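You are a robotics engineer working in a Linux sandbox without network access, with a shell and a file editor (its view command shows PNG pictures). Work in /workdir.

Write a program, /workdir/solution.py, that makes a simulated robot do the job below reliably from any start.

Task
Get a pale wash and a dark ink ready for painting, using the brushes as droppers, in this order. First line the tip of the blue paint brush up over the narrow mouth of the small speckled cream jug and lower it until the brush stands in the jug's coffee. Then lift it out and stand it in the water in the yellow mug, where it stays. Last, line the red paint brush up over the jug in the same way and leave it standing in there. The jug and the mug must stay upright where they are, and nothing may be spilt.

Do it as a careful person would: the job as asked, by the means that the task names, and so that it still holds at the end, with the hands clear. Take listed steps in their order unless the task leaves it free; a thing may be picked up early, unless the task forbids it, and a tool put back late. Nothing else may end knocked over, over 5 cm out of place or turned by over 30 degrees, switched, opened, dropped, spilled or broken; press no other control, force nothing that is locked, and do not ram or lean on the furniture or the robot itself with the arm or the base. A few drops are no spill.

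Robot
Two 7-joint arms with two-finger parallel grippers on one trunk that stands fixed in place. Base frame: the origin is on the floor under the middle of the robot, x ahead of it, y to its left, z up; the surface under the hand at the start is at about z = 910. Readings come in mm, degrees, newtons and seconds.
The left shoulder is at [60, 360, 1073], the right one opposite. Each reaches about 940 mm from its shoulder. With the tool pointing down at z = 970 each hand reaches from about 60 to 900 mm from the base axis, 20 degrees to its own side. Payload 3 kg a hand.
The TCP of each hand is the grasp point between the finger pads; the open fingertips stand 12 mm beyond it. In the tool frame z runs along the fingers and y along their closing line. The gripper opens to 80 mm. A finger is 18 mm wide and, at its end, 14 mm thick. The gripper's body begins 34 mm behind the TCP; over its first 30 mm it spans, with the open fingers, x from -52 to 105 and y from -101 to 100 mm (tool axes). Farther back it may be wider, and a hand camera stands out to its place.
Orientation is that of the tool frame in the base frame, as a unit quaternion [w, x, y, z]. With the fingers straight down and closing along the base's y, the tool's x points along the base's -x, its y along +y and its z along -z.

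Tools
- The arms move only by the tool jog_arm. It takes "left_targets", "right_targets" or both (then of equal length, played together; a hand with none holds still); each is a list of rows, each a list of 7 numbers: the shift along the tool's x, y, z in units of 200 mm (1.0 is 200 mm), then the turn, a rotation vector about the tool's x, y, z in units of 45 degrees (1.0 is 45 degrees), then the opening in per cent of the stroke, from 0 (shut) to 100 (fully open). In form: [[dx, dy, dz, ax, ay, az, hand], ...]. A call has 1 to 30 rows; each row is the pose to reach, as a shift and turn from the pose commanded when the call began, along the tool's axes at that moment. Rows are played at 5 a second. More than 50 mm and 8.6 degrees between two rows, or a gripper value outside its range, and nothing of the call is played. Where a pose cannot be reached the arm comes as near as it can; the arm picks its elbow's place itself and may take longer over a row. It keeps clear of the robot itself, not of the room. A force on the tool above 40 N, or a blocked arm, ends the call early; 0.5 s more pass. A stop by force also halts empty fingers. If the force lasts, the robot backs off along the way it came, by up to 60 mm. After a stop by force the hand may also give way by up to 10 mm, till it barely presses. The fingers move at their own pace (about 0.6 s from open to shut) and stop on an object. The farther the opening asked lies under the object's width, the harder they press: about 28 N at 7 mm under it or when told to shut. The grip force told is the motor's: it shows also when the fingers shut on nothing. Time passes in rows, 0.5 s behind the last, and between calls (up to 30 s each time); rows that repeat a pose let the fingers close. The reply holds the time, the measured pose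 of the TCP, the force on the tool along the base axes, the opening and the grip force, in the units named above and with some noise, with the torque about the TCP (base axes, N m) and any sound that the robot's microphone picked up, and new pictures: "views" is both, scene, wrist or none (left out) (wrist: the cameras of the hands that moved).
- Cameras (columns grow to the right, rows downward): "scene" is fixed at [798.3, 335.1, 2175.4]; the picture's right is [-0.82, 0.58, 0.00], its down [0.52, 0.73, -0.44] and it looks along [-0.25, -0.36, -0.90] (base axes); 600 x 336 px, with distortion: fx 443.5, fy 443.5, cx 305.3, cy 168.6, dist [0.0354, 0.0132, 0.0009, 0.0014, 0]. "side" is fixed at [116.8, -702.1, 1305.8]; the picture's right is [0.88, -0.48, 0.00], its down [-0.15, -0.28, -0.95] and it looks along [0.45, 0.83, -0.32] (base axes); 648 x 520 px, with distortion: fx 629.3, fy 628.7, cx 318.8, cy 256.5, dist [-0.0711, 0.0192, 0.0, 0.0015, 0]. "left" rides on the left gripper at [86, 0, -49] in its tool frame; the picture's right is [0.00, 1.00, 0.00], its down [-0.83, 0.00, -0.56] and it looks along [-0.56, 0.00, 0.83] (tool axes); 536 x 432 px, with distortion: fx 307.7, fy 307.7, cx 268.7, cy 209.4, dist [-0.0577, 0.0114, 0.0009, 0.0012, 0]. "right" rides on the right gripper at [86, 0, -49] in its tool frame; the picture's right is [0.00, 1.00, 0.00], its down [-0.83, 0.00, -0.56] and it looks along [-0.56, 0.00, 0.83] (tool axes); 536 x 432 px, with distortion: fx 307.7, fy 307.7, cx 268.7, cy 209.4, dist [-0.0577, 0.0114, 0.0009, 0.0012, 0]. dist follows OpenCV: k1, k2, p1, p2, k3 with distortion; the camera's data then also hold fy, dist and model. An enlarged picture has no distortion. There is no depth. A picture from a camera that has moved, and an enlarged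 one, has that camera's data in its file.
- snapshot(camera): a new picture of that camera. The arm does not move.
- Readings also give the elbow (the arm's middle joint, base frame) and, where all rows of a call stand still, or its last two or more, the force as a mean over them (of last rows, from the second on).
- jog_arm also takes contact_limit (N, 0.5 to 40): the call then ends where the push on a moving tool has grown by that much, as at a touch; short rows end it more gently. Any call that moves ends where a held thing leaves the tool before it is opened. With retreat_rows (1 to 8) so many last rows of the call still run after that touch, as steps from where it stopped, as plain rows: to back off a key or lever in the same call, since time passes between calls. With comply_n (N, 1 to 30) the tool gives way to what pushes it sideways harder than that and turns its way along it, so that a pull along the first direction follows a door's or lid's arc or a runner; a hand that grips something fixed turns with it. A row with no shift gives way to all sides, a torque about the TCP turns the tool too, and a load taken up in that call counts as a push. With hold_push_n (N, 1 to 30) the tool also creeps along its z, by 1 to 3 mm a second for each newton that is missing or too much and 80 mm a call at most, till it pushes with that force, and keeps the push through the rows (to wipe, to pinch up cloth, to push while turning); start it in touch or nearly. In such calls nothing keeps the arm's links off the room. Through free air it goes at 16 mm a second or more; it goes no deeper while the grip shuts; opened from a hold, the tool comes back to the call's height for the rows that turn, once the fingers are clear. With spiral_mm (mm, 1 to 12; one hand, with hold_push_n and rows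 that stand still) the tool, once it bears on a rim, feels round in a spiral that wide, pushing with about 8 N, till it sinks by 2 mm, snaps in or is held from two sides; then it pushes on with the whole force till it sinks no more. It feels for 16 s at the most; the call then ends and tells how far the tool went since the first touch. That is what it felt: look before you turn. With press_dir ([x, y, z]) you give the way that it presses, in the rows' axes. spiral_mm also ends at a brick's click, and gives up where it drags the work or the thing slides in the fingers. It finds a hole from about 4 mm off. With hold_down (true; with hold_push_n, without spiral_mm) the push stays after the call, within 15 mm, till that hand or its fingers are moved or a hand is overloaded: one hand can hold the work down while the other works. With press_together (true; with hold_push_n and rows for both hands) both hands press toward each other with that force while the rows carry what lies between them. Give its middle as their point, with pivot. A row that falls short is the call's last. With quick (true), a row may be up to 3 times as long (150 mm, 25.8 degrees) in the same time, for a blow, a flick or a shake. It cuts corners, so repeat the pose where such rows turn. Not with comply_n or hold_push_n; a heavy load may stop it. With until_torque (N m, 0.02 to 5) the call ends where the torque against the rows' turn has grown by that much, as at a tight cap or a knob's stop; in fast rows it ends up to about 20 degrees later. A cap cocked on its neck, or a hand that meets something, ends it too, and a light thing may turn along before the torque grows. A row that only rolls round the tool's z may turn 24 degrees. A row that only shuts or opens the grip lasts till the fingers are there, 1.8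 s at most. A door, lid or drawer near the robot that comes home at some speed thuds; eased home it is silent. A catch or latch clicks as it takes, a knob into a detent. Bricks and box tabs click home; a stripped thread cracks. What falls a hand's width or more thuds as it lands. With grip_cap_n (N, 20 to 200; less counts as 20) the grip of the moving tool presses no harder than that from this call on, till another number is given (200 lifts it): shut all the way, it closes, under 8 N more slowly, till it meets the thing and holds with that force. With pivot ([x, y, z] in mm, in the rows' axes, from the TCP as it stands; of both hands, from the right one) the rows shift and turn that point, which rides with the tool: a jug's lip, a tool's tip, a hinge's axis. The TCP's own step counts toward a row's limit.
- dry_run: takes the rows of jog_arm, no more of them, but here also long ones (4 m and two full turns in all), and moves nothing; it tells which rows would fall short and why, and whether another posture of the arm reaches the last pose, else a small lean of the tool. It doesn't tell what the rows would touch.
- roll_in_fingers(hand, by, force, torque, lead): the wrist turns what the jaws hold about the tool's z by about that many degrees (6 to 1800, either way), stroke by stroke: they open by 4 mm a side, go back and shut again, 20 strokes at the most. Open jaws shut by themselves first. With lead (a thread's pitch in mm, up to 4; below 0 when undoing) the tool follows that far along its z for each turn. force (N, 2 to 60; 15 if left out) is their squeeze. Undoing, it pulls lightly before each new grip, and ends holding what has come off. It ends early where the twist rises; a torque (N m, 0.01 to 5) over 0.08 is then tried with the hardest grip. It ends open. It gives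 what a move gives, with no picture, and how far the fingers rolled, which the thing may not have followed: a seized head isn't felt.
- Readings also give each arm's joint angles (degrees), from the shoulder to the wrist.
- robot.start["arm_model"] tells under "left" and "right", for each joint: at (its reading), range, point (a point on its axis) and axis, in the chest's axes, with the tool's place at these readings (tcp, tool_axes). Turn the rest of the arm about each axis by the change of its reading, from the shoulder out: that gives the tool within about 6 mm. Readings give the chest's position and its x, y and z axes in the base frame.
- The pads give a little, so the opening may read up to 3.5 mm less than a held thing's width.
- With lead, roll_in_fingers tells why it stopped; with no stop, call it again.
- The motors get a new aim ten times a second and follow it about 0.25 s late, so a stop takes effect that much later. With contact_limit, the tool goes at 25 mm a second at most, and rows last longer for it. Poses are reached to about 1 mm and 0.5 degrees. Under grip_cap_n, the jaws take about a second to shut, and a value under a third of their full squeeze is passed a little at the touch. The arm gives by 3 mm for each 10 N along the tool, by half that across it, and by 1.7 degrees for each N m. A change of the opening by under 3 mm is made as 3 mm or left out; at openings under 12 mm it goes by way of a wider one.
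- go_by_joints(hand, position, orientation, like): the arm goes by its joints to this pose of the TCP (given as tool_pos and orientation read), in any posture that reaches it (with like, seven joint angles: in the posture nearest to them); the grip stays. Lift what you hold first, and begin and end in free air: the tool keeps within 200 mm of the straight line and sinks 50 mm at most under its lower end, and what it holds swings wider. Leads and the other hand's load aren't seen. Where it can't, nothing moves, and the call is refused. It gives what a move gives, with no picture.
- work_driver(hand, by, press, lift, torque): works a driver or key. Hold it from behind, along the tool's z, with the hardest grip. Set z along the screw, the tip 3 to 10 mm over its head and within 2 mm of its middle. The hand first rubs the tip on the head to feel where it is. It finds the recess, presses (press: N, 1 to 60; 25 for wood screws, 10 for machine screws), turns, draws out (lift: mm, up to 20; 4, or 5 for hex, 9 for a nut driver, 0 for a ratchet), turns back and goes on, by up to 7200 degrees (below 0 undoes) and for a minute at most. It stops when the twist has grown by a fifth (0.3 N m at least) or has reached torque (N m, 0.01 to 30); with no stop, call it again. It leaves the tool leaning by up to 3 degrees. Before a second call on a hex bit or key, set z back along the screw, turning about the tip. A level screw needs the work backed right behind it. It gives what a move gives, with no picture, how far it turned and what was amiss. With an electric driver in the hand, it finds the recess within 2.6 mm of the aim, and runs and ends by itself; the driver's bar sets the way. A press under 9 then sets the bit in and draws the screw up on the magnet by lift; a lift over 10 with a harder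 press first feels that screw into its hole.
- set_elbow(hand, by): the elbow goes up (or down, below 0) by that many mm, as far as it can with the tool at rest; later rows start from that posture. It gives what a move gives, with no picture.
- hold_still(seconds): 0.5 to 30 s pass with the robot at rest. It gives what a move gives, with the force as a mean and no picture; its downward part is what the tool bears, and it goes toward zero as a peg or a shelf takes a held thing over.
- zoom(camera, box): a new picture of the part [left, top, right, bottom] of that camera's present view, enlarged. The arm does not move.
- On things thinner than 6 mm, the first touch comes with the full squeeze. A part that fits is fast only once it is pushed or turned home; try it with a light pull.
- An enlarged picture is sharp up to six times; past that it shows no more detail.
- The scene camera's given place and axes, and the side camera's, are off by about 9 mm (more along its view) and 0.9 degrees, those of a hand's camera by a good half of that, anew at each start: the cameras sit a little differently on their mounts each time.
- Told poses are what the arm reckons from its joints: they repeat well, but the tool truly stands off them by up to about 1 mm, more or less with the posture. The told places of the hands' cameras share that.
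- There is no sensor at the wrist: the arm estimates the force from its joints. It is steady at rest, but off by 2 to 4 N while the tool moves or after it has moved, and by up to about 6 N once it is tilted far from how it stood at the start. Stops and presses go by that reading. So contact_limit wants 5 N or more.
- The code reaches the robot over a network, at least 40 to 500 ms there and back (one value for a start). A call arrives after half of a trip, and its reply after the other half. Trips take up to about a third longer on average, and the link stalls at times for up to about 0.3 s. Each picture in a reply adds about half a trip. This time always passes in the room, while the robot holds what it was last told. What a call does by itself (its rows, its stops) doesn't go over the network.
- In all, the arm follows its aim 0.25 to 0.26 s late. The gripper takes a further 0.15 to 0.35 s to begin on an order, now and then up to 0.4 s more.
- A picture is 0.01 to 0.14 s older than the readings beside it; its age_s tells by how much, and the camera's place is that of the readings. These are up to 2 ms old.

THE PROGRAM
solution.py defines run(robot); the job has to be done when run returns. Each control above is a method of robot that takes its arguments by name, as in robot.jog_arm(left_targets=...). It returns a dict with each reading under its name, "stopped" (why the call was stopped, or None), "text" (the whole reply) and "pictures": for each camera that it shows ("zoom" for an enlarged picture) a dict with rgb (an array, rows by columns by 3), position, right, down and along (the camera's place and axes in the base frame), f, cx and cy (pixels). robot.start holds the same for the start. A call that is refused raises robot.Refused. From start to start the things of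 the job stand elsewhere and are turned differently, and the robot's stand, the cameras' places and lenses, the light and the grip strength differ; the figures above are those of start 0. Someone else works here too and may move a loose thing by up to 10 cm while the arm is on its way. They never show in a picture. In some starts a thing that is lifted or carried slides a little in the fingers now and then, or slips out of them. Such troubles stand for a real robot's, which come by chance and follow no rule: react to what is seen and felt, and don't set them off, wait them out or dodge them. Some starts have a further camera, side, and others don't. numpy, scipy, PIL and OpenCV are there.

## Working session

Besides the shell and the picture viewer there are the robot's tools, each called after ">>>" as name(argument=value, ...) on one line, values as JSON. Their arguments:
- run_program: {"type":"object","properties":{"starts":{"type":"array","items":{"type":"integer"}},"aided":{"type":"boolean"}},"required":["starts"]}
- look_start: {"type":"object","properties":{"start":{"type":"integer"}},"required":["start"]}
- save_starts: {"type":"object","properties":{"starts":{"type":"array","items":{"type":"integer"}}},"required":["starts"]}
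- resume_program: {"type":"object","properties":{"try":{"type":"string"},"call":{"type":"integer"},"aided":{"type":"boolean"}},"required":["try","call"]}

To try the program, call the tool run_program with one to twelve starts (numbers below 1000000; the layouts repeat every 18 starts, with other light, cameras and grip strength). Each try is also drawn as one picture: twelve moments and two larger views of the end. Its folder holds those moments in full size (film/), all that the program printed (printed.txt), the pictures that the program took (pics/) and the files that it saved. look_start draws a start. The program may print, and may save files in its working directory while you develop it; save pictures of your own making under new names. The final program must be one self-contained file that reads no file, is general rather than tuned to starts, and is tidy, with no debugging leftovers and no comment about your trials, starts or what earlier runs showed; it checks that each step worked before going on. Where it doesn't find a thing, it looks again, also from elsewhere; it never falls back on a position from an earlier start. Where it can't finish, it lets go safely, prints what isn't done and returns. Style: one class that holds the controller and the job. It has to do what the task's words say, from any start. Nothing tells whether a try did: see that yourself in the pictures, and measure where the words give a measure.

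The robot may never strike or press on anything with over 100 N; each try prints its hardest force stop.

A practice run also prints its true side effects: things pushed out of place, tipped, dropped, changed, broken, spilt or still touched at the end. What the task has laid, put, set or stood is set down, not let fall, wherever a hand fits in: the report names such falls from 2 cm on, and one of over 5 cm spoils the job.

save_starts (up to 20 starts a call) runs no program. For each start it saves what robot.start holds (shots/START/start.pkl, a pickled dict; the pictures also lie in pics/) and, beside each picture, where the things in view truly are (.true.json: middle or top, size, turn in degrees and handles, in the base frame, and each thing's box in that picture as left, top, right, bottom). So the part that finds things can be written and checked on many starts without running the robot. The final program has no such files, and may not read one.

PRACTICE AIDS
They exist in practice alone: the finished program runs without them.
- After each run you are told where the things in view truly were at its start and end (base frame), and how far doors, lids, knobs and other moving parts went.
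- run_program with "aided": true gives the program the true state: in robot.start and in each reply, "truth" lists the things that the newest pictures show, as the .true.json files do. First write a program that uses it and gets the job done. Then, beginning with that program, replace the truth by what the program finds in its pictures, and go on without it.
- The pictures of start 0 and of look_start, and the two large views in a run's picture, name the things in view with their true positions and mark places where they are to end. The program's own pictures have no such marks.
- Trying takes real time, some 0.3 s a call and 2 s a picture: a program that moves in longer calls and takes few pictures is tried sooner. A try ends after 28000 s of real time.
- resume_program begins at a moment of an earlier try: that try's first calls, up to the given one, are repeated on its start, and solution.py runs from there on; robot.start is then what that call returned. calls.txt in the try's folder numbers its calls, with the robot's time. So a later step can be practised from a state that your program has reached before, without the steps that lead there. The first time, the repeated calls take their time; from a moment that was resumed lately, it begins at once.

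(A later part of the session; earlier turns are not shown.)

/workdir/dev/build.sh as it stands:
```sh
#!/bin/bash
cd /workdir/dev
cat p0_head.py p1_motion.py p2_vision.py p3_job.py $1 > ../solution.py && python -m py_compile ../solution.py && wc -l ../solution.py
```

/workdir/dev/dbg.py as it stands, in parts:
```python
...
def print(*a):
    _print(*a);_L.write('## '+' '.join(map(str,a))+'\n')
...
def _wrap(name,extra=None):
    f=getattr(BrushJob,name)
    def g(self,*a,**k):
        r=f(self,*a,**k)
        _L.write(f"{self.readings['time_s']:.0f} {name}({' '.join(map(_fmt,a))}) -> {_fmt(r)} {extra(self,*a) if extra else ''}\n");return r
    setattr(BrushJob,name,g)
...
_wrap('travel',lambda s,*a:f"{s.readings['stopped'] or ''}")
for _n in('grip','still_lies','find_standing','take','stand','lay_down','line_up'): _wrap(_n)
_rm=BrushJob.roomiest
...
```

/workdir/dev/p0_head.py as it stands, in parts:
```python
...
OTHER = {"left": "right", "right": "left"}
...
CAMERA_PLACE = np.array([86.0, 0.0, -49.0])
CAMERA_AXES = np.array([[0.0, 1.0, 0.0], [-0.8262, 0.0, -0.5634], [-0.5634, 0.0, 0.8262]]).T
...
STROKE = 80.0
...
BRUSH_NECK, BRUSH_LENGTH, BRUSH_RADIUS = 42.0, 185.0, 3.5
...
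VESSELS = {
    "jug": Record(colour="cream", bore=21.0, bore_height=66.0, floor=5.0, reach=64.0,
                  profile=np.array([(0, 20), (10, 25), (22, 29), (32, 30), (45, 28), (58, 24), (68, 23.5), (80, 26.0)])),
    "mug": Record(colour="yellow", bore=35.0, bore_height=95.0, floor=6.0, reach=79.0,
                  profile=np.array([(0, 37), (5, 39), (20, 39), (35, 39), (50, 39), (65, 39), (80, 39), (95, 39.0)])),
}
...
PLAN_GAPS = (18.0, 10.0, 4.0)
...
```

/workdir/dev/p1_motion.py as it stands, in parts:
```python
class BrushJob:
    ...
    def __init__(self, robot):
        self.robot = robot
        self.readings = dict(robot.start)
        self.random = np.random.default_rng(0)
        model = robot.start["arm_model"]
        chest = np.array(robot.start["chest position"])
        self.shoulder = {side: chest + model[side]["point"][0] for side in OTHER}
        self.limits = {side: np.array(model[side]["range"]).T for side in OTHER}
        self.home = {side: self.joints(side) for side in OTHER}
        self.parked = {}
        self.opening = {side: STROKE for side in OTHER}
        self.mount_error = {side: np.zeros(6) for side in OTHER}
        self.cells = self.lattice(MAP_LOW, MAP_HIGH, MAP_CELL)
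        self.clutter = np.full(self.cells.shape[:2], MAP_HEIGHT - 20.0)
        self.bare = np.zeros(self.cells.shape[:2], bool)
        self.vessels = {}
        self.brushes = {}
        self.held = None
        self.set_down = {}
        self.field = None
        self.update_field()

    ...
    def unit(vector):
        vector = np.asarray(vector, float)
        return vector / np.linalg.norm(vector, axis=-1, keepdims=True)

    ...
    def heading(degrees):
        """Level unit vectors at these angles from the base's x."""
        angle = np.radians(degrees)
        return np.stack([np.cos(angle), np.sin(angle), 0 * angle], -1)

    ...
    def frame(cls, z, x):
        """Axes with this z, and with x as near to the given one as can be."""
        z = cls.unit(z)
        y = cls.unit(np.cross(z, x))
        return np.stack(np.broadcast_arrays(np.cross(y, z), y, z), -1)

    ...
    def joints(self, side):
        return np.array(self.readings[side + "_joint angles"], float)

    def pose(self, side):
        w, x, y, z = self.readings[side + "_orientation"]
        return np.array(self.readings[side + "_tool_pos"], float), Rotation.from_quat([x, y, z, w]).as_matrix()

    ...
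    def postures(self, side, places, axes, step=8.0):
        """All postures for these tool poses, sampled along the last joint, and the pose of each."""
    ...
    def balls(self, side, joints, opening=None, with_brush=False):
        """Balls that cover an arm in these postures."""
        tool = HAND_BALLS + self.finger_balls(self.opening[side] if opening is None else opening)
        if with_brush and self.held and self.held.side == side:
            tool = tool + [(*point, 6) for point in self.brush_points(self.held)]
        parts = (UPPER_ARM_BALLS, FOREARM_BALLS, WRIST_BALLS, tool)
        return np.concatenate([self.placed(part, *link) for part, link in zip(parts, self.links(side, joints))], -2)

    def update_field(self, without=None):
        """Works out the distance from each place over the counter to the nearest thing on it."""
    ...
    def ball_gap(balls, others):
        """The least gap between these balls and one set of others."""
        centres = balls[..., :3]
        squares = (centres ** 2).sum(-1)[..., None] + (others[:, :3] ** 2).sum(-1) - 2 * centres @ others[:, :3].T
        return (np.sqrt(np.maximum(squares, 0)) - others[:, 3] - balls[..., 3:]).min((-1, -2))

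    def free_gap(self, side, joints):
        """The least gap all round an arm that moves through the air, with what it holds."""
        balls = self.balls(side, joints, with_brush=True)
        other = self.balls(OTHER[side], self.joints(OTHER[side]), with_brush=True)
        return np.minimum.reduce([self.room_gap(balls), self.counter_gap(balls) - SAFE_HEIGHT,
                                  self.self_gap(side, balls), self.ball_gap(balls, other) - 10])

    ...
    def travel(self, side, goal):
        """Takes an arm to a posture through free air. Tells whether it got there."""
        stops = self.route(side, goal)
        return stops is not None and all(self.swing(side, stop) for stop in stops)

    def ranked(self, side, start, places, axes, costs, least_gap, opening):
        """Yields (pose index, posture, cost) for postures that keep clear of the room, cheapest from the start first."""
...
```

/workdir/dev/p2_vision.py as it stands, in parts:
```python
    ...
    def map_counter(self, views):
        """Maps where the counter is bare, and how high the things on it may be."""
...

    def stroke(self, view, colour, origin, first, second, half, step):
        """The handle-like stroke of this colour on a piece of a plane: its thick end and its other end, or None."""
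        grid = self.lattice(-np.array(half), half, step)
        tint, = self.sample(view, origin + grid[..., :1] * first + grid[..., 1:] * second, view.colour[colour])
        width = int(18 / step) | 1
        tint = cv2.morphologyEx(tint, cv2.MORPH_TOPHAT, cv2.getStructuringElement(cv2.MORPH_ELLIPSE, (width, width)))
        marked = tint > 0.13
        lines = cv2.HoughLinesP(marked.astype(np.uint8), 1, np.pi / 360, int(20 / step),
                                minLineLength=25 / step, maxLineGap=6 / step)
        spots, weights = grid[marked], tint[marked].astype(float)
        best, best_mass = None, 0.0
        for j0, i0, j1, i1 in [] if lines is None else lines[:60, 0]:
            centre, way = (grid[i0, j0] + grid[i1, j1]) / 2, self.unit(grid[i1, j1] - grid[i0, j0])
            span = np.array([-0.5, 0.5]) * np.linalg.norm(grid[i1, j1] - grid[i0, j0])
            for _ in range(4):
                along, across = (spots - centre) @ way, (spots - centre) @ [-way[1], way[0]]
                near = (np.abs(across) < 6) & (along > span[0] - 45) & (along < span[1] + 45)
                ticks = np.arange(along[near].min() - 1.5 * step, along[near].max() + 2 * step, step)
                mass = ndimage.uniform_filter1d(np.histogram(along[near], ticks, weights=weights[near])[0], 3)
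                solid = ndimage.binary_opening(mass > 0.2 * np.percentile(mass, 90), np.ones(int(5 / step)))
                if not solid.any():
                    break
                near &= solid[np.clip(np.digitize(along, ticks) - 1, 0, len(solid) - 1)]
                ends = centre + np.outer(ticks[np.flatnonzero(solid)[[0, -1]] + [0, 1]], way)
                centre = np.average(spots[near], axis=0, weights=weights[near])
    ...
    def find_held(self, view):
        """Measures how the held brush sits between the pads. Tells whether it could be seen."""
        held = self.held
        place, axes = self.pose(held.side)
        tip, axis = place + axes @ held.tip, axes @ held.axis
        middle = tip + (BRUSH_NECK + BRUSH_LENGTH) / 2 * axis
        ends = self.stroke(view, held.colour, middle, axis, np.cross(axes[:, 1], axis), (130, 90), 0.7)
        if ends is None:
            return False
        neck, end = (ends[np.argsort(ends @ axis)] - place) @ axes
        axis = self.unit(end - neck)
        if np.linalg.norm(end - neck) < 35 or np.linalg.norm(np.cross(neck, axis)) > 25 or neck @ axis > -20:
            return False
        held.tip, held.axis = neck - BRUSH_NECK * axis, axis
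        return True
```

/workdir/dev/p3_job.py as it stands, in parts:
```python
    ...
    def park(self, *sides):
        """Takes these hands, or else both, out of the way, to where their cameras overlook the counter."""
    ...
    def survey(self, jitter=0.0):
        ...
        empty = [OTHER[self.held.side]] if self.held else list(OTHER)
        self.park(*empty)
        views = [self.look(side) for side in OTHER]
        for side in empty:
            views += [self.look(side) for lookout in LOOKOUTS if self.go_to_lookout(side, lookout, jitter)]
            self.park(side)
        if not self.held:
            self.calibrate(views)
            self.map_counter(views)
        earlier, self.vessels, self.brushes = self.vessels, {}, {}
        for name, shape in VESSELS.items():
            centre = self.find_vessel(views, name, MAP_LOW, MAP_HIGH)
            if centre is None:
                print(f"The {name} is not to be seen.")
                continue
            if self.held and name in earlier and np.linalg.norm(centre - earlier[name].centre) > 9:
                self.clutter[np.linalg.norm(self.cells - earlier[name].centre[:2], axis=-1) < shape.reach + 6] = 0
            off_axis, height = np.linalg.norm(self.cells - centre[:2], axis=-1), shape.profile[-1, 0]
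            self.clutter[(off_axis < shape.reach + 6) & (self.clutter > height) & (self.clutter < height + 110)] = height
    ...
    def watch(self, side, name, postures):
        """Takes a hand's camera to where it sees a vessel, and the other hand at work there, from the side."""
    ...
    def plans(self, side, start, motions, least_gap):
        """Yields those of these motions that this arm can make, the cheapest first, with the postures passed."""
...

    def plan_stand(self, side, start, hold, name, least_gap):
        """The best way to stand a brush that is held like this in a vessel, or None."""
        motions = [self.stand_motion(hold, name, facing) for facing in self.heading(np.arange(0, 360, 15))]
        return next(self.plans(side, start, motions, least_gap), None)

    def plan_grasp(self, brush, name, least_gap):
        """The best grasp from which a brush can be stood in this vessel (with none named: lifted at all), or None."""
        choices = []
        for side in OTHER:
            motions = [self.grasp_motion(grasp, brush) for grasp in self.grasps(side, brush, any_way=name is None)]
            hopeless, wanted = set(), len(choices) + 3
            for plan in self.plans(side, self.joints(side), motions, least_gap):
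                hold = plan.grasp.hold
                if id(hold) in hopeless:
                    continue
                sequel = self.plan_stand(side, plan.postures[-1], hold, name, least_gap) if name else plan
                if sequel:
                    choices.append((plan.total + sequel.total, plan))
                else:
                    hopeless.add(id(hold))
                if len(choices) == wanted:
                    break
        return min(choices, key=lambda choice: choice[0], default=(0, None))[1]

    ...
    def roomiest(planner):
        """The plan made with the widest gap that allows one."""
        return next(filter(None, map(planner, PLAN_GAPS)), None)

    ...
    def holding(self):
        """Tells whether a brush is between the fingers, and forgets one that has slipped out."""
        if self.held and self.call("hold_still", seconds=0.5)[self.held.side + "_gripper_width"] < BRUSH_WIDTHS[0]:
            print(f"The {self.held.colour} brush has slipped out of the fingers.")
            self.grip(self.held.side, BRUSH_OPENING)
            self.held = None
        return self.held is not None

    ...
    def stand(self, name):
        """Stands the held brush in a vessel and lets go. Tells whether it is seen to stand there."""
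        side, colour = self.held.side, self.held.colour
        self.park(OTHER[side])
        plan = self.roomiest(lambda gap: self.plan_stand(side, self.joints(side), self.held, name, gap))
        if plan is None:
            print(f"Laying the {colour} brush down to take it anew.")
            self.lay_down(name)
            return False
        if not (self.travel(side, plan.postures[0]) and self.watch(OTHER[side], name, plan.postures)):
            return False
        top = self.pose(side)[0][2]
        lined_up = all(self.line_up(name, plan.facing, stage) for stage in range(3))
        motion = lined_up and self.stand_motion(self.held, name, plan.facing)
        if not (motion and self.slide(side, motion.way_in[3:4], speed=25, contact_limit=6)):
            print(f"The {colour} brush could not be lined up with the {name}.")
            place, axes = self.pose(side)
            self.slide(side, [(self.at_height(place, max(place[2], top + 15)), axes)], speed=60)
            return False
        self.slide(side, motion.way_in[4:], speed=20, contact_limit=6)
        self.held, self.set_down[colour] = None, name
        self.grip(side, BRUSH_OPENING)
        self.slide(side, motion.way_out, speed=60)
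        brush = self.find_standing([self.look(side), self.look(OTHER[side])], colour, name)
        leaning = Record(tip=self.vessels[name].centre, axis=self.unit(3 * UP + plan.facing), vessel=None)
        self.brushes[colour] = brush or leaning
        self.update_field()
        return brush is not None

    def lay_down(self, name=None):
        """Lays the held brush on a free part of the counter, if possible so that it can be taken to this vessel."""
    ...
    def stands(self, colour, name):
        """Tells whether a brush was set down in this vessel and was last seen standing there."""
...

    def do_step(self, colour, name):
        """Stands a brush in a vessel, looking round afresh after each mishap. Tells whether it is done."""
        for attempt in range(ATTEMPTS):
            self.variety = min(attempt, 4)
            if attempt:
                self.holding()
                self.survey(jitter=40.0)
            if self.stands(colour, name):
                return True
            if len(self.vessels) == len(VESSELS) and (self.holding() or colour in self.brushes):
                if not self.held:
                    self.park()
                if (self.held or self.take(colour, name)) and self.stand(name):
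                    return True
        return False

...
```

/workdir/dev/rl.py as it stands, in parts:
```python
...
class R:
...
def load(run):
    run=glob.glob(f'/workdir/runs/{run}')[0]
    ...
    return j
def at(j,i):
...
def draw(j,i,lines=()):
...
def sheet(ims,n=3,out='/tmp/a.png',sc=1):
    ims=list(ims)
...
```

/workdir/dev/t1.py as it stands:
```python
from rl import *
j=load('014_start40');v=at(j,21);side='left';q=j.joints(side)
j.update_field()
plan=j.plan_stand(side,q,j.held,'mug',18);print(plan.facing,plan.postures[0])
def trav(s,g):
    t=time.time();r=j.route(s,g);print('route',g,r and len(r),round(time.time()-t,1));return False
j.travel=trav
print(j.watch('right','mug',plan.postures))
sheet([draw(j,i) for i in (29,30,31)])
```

View /tmp/a.png

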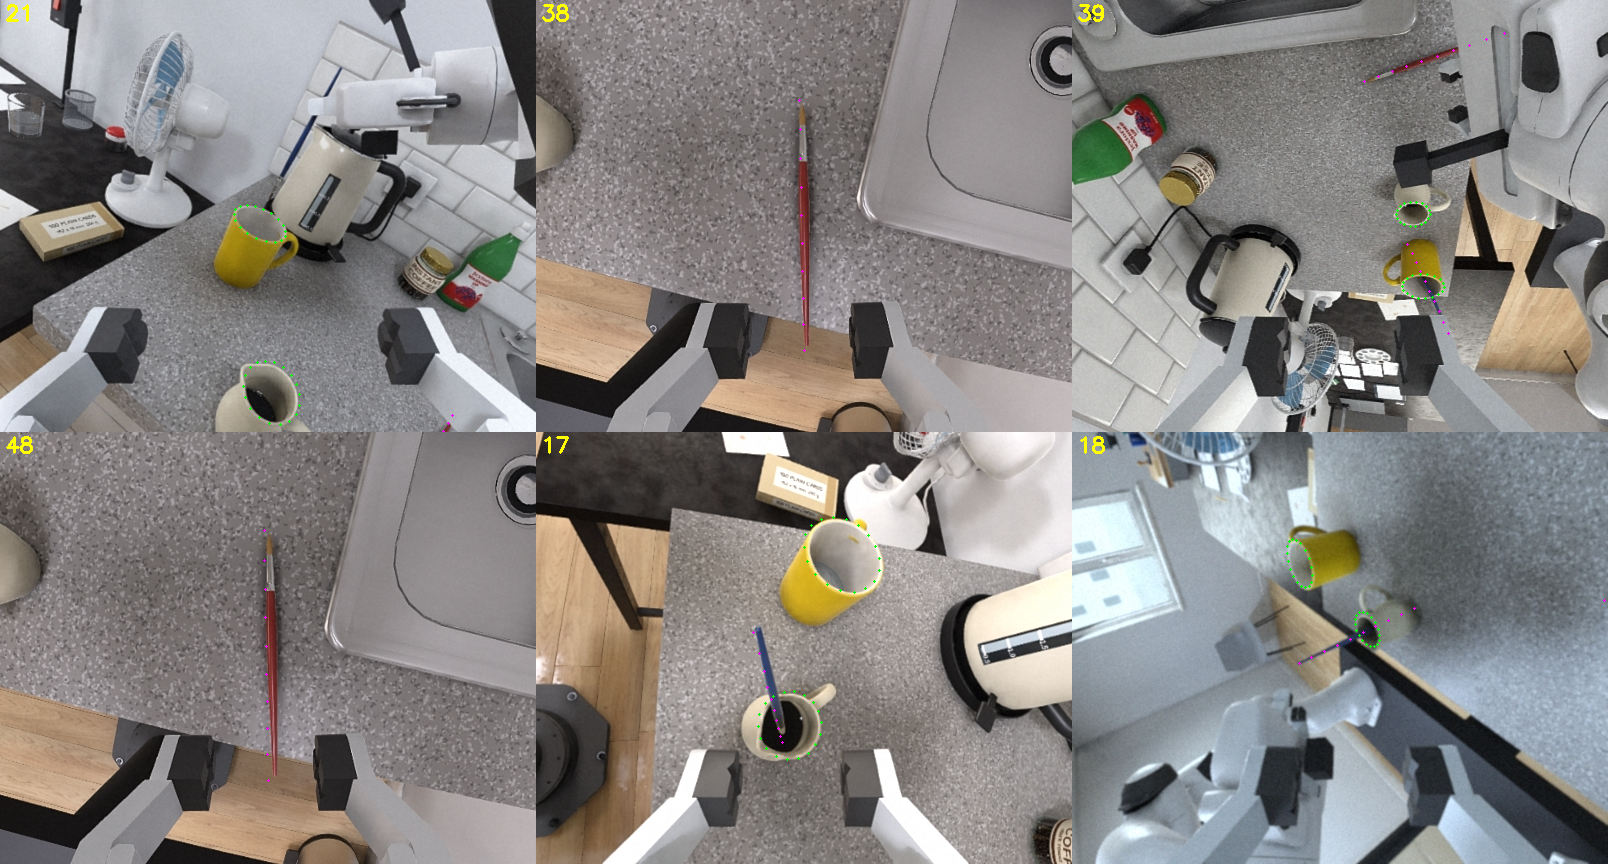

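```bash
cd /workdir/dev; python - <<'E'
s=open('p1_motion.py').read()
assert "        self.field = None\n" in s
s=s.replace("""        self.field = None
""","""        # How much chance goes into a choice between ways, so that one that failed is not simply repeated.
        self.variety = 0
        self.field = None
""")
open('p1_motion.py','w').write(s)
E
sed -i 's/(29,30,31)/(30,31,47)/' t1.py; python t1.py
```

```text
[0. 1. 0.] [ 34.3  35.9   0.1  65.8 -60.4 116.8 -64.9]
route [  93.2  -14.9  -26.8  147.6 -128.1   70.7  -29. ] 3 0.6
route [ 137.   -38.5  -67.5  150.5 -141.    90.1  -45. ] 2 0.3
route [ 142.6  -50.3  -72.5  151.7 -148.3   96.8  -53. ] 3 0.1
False
```

View /tmp/a.png

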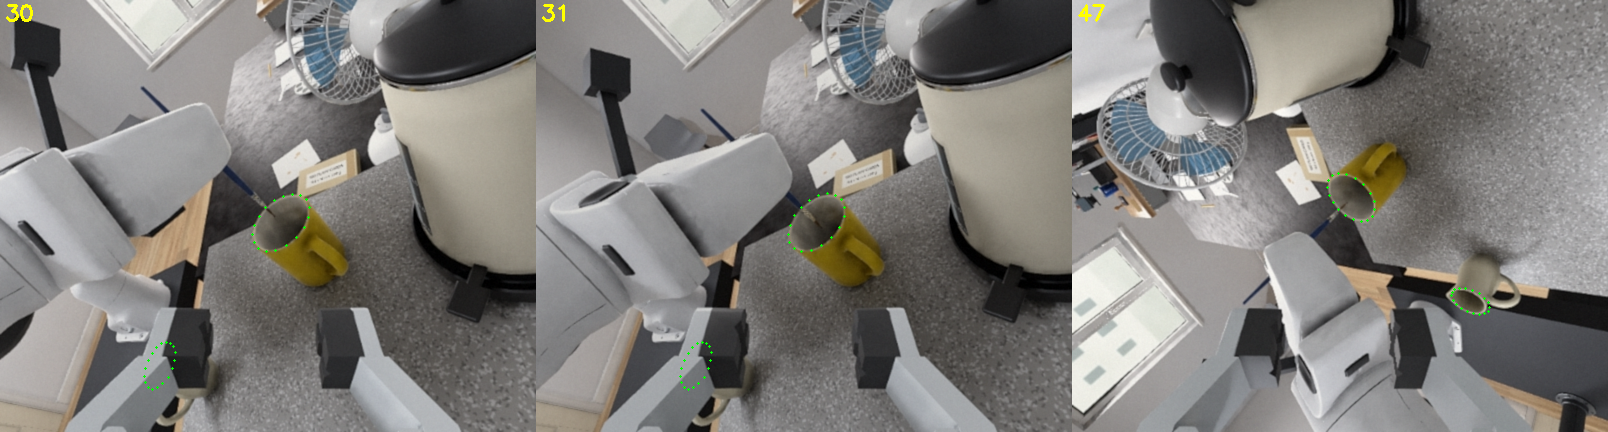

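```bash
cd /workdir/dev; grep -B6 'watch.*False' ../runs/014_start40/dbg.txt | cut -c1-140 | sed -n 1,16p; cat > t1.py <<'E'
from rl import *
j=load('014_start40');v=at(j,21);side='left';q=j.joints(side)
j.update_field()
plan=j.plan_stand(side,q,j.held,'mug',18)
def aim(side,places,target,costs,keep_from=()):
    rolls = j.heading(np.arange(0, 360, 30))
    along = np.repeat(j.unit(target - places), len(rolls), 0)
    axes = j.frame(along, np.tile(rolls, (len(places), 1))) @ CAMERA_AXES.T
    tool_places = np.repeat(places, len(rolls), 0) - axes @ CAMERA_PLACE
    other=OTHER[side];others = j.balls(other, np.array([j.joints(other), *keep_from]), STROKE, with_brush=True).reshape(-1, 4)
    n=0;seen=set()
    for i,q,c in j.ranked(side, j.joints(side), tool_places, axes, np.repeat(costs, len(rolls)), 30, STROKE):
        n+=1;a,b=j.free_gap(side,q),j.ball_gap(j.balls(side,q),others)
        if a>20 and b>20 and i//12 not in seen: seen.add(i//12);print(n,places[i//12]-target,round(costs[i//12],1),round(c,1),round(a),round(b))
        if len(seen)>10:break
    print(n)
j.aim=aim;j.watch('right','mug',plan.postures)
E
python t1.py
```

```text
123 grip(left 0) -> 4.10 
128 slide(left [2]) -> True at [ 486.2   67.3 1178.1] err [-0.2 -0.2 -0.1] F [1.9, -2.7, 0.4] 
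129 take(blue mug) -> True 
131 travel(right [  9.7 -10.6  -3.6  96.1   5.1  84.5 -77. ]) -> True 
plan gap 18.0 {facing=[0. 1. 0.] side=left total=2.29 q=[ 34.  36.   0.  66. -60. 117. -65.]}
136 travel(left [ 34.3  35.9   0.1  65.8 -60.4 116.8 -64.9]) -> True 
136 watch(right mug [..]) -> False [ 577.6 -289.5 1323.6]
--
151 find_standing([4] red jug) -> None 
151 find_standing([4] red mug) -> None 
## The red brush is not to be seen.
151 survey() -> None jug:{centre=[485.  67. 910.] mapped=True} mug:{centre=[672. 183. 910.] mapped=True}  left:[-4.1 -2.4 12.8  0.1 -0.1 -0.
plan gap 18.0 {facing=[0. 1. 0.] side=left total=2.33 q=[ 34.  35.   0.  66. -61. 117. -65.]}
155 travel(left [ 33.8  35.4   0.5  66.5 -60.5 116.5 -64.7]) -> True 
155 watch(right mug [..]) -> False [ 576.8 -289.1 1323.2]
--
25 [-330.7 -147.2  192.5] 9.9 13.2 31 31
33 [-292.9 -212.8  192.5] 10.4 14.2 32 26
68
```

```bash
cd /workdir/dev; python - <<'E'
s=open('p2_vision.py').read()
s=s.replace('''    def stroke(self, view, colour, origin, first, second, half, step):
        """The handle-like stroke of this colour on a piece of a plane: its thick end and its other end, or None."""
''','''    def stroke(self, view, colour, origin, first, second, half, step, hidden=45.0):
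        """The handle-like stroke of this colour on a piece of a plane, as its thick end and its other end, or None.

        A stretch of the given length may be hidden.
        """
''')
s=s.replace("(along > span[0] - 45) & (along < span[1] + 45)","(along > span[0] - hidden) & (along < span[1] + hidden)")
s=s.replace("np.cross(axes[:, 1], axis), (130, 90), 0.7)","np.cross(axes[:, 1], axis), (130, 90), 0.7, 110.0)")
s=s.replace("""        if np.linalg.norm(end - neck) < 35 or np.linalg.norm(np.cross(neck, axis)) > 25 or neck @ axis > -20:
            return False
        held.tip, held.axis = neck - BRUSH_NECK * axis, axis
""","""        # Either end of the handle may be hidden, so the one counts that tells of the lesser shift.
        tips = np.array([neck - BRUSH_NECK * axis, end - BRUSH_LENGTH * axis])
        shifts = np.abs(tips @ axis - held.tip @ held.axis)
        if (np.linalg.norm(end - neck) < 45 or np.linalg.norm(np.cross(neck, axis)) > 25
                or shifts.min() > 25 > BRUSH_LENGTH * 0 and np.linalg.norm(tips[0] - tips[1]) > 14):
            return False
        held.tip, held.axis = tips[shifts.argmin()], axis
""").replace("shifts.min() > 25 > BRUSH_LENGTH * 0 and np.linalg.norm(tips[0] - tips[1]) > 14","min(shifts.min(), 2 * np.linalg.norm(tips[0] - tips[1])) > 25")
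open('p2_vision.py','w').write(s)
E
cat > t_fh.py <<'E'
from rl import *
import os
E_=[]
for d in sorted(glob.glob('/workdir/runs/01[0134]_*'))[int(sys.argv[1])::2]:
    j=load(os.path.basename(d));pics=[]
    for l in open(d+'/dbg.txt'):
        if l.startswith('   pic'): pics.append(int(l.split()[1]))
        if ' find_held(' in l:
            v=at(j,pics[-1]);ok=j.find_held(v);p,R=j.pose(j.held.side);mid=p+R@(j.held.tip+92.5*j.held.axis)
            old=np.array(re.search(r'mid \[([^\]]*)\]',l)[1].split(),float);T=re.findall(r'T\[([^\]]*)\]',l)
            T=min((np.array(t.split(','),float) for t in T),key=lambda t:np.linalg.norm(t-mid)) if T else None
            if T is not None and ok: E_.append([*(mid-T),*(old-T)])
            if ok!=('-> True' in l) or np.linalg.norm(mid-old)>5 or T is not None and np.linalg.norm(mid-T)>7: print(os.path.basename(d),pics[-1],ok,'-> True' in l,mid-old,None if T is None else mid-T)
E_=np.array(E_);print(len(E_),E_.mean(0),E_.std(0),np.abs(E_).max(0))
E
export OMP_NUM_THREADS=1; time (python t_fh.py 0 & python t_fh.py 1; wait)
```

```text
169 [ 0.  -0.1 -0.6  0.  -0.1 -0.6] [0.8 1.  1.3 0.8 1.  1.3] [2.1 3.1 4.2 2.4 3.1 4.3]
014_start30 30 False True [-0.7  0.4 -0. ] [ 0.6 -0.6 -0.7]
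014_start40 31 True False [ 0.1  0.1 -0.5] [-0.1  1.1 -3.7]
014_start40 47 True False [ 0.1 -0.3  0.5] [-0.3  0.8 -2. ]
196 [-0.  -0.1 -0.6 -0.  -0.1 -0.6] [0.7 1.1 1.4 0.7 1.1 1.4] [2.9 3.2 6.1 2.9 3.3 6.3]
real	0m18.077s
user	0m31.837s
sys	0m1.317s
```

```bash
cd /workdir/dev; cat > t1.py <<'E'
from rl import *
j=load('014_start30');v=at(j,30);held=j.held
place, axes = j.pose(held.side);tip, axis = place + axes @ held.tip, axes @ held.axis;middle = tip + (BRUSH_NECK + BRUSH_LENGTH) / 2 * axis
ims=[draw(j,30)]
for h in(45,80,110):
    e=j.stroke(v, held.colour, middle, axis, np.cross(axes[:, 1], axis), (130, 90), 0.7,h);print(h,None if e is None else ((e-tip)@axis,(e-tip)@np.cross(axes[:,1],axis)))
sheet(ims,1)
E
python t1.py
```

```text
45 (array([85.4, 42. ]), array([-1. , -2.2]))
80 (array([85.4, 42. ]), array([-1. , -2.2]))
110 (array([85.4, 42. ]), array([-1. , -2.2]))
```

View /tmp/a.png

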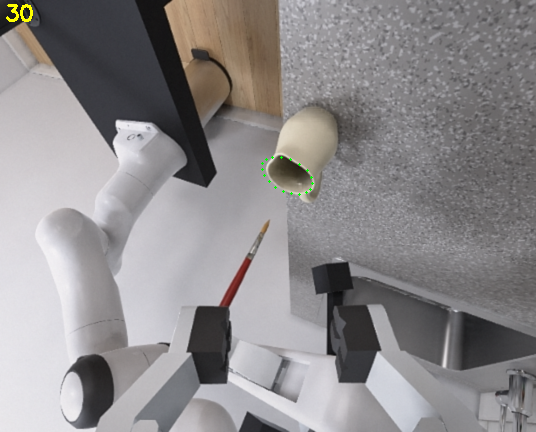

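```bash
cd /workdir/dev; python - <<'E'
def sub(f,*pairs):
    s=open(f).read()
    for a,b in pairs:
        assert s.count(a)==1,(f,a,s.count(a));s=s.replace(a,b)
    open(f,'w').write(s)
sub('p2_vision.py',("np.linalg.norm(end - neck) < 45","np.linalg.norm(end - neck) < 35"))
sub('p3_job.py',
('''    def plan_stand(self, side, start, hold, name, least_gap):
        """The best way to stand a brush that is held like this in a vessel, or None."""
''','''    def stand_plans(self, side, start, hold, name, least_gap):
        """Yields the ways to stand a brush that is held like this in a vessel, the best first."""
'''),
("        return next(self.plans(side, start, motions, least_gap), None)\n","        return self.plans(side, start, motions, least_gap)\n"),
("sequel = self.plan_stand(side, plan.postures[-1], hold, name, least_gap) if name else plan","sequel = next(self.stand_plans(side, plan.postures[-1], hold, name, least_gap), None) if name else plan"),
('''        """Stands the held brush in a vessel and lets go. Tells whether it is seen to stand there."""
        side, colour = self.held.side, self.held.colour
        self.park(OTHER[side])
        plan = self.roomiest(lambda gap: self.plan_stand(side, self.joints(side), self.held, name, gap))
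        if plan is None:
            print(f"Laying the {colour} brush down to take it anew.")
            self.lay_down(name)
            return False
        if not (self.travel(side, plan.postures[0]) and self.watch(OTHER[side], name, plan.postures)):
            return False
        top''','''        """Takes the held brush to a vessel, so that the other hand can watch, and stands it there. Tells whether it stands."""
        side = self.held.side
        self.park(OTHER[side])
        for gap in PLAN_GAPS:
            for plan in itertools.islice(self.stand_plans(side, self.joints(side), self.held, name, gap), 0, 8, 2):
                if not self.travel(side, plan.postures[0]):
                    return False
                if self.watch(OTHER[side], name, plan.postures):
                    return self.lower(name, plan)
        print(f"Laying the {self.held.colour} brush down to take it anew.")
        self.lay_down(name)
        return False

    def lower(self, name, plan):
        """Lines the held brush up, lowers it into a vessel and lets go. Tells whether it is seen to stand there."""
        side, colour = self.held.side, self.held.colour
        top'''),
("        earlier, self.vessels, self.brushes = self.vessels, {}, {}\n","        earlier, self.vessels = self.vessels, {}\n"),
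("            self.map_counter(views)\n","            self.map_counter(views)\n            self.brushes = {}\n"),
("            if len(self.vessels) == len(VESSELS) and (self.holding() or colour in self.brushes):\n",
 "            if (len(self.vessels) == len(VESSELS) and self.set_down.keys() <= self.brushes.keys()\n                    and (self.holding() or colour in self.brushes)):\n"))
s=open('dbg.py').read()
s=s.replace("'take','stand','lay_down','line_up'): _wrap(_n)","'take','stand','lay_down','line_up','lower'): _wrap(_n)")
open('dbg.py','w').write(s)
E
./build.sh dbg.py; grep -n 'set_down' p3_job.py
```

```text
1225 ../solution.py
288:                self.set_down.pop(colour, None)
341:        self.held, self.set_down[colour] = None, name
363:        return self.set_down.get(colour) == name and colour in self.brushes and self.brushes[colour].vessel == name
374:            if (len(self.vessels) == len(VESSELS) and self.set_down.keys() <= self.brushes.keys()
```

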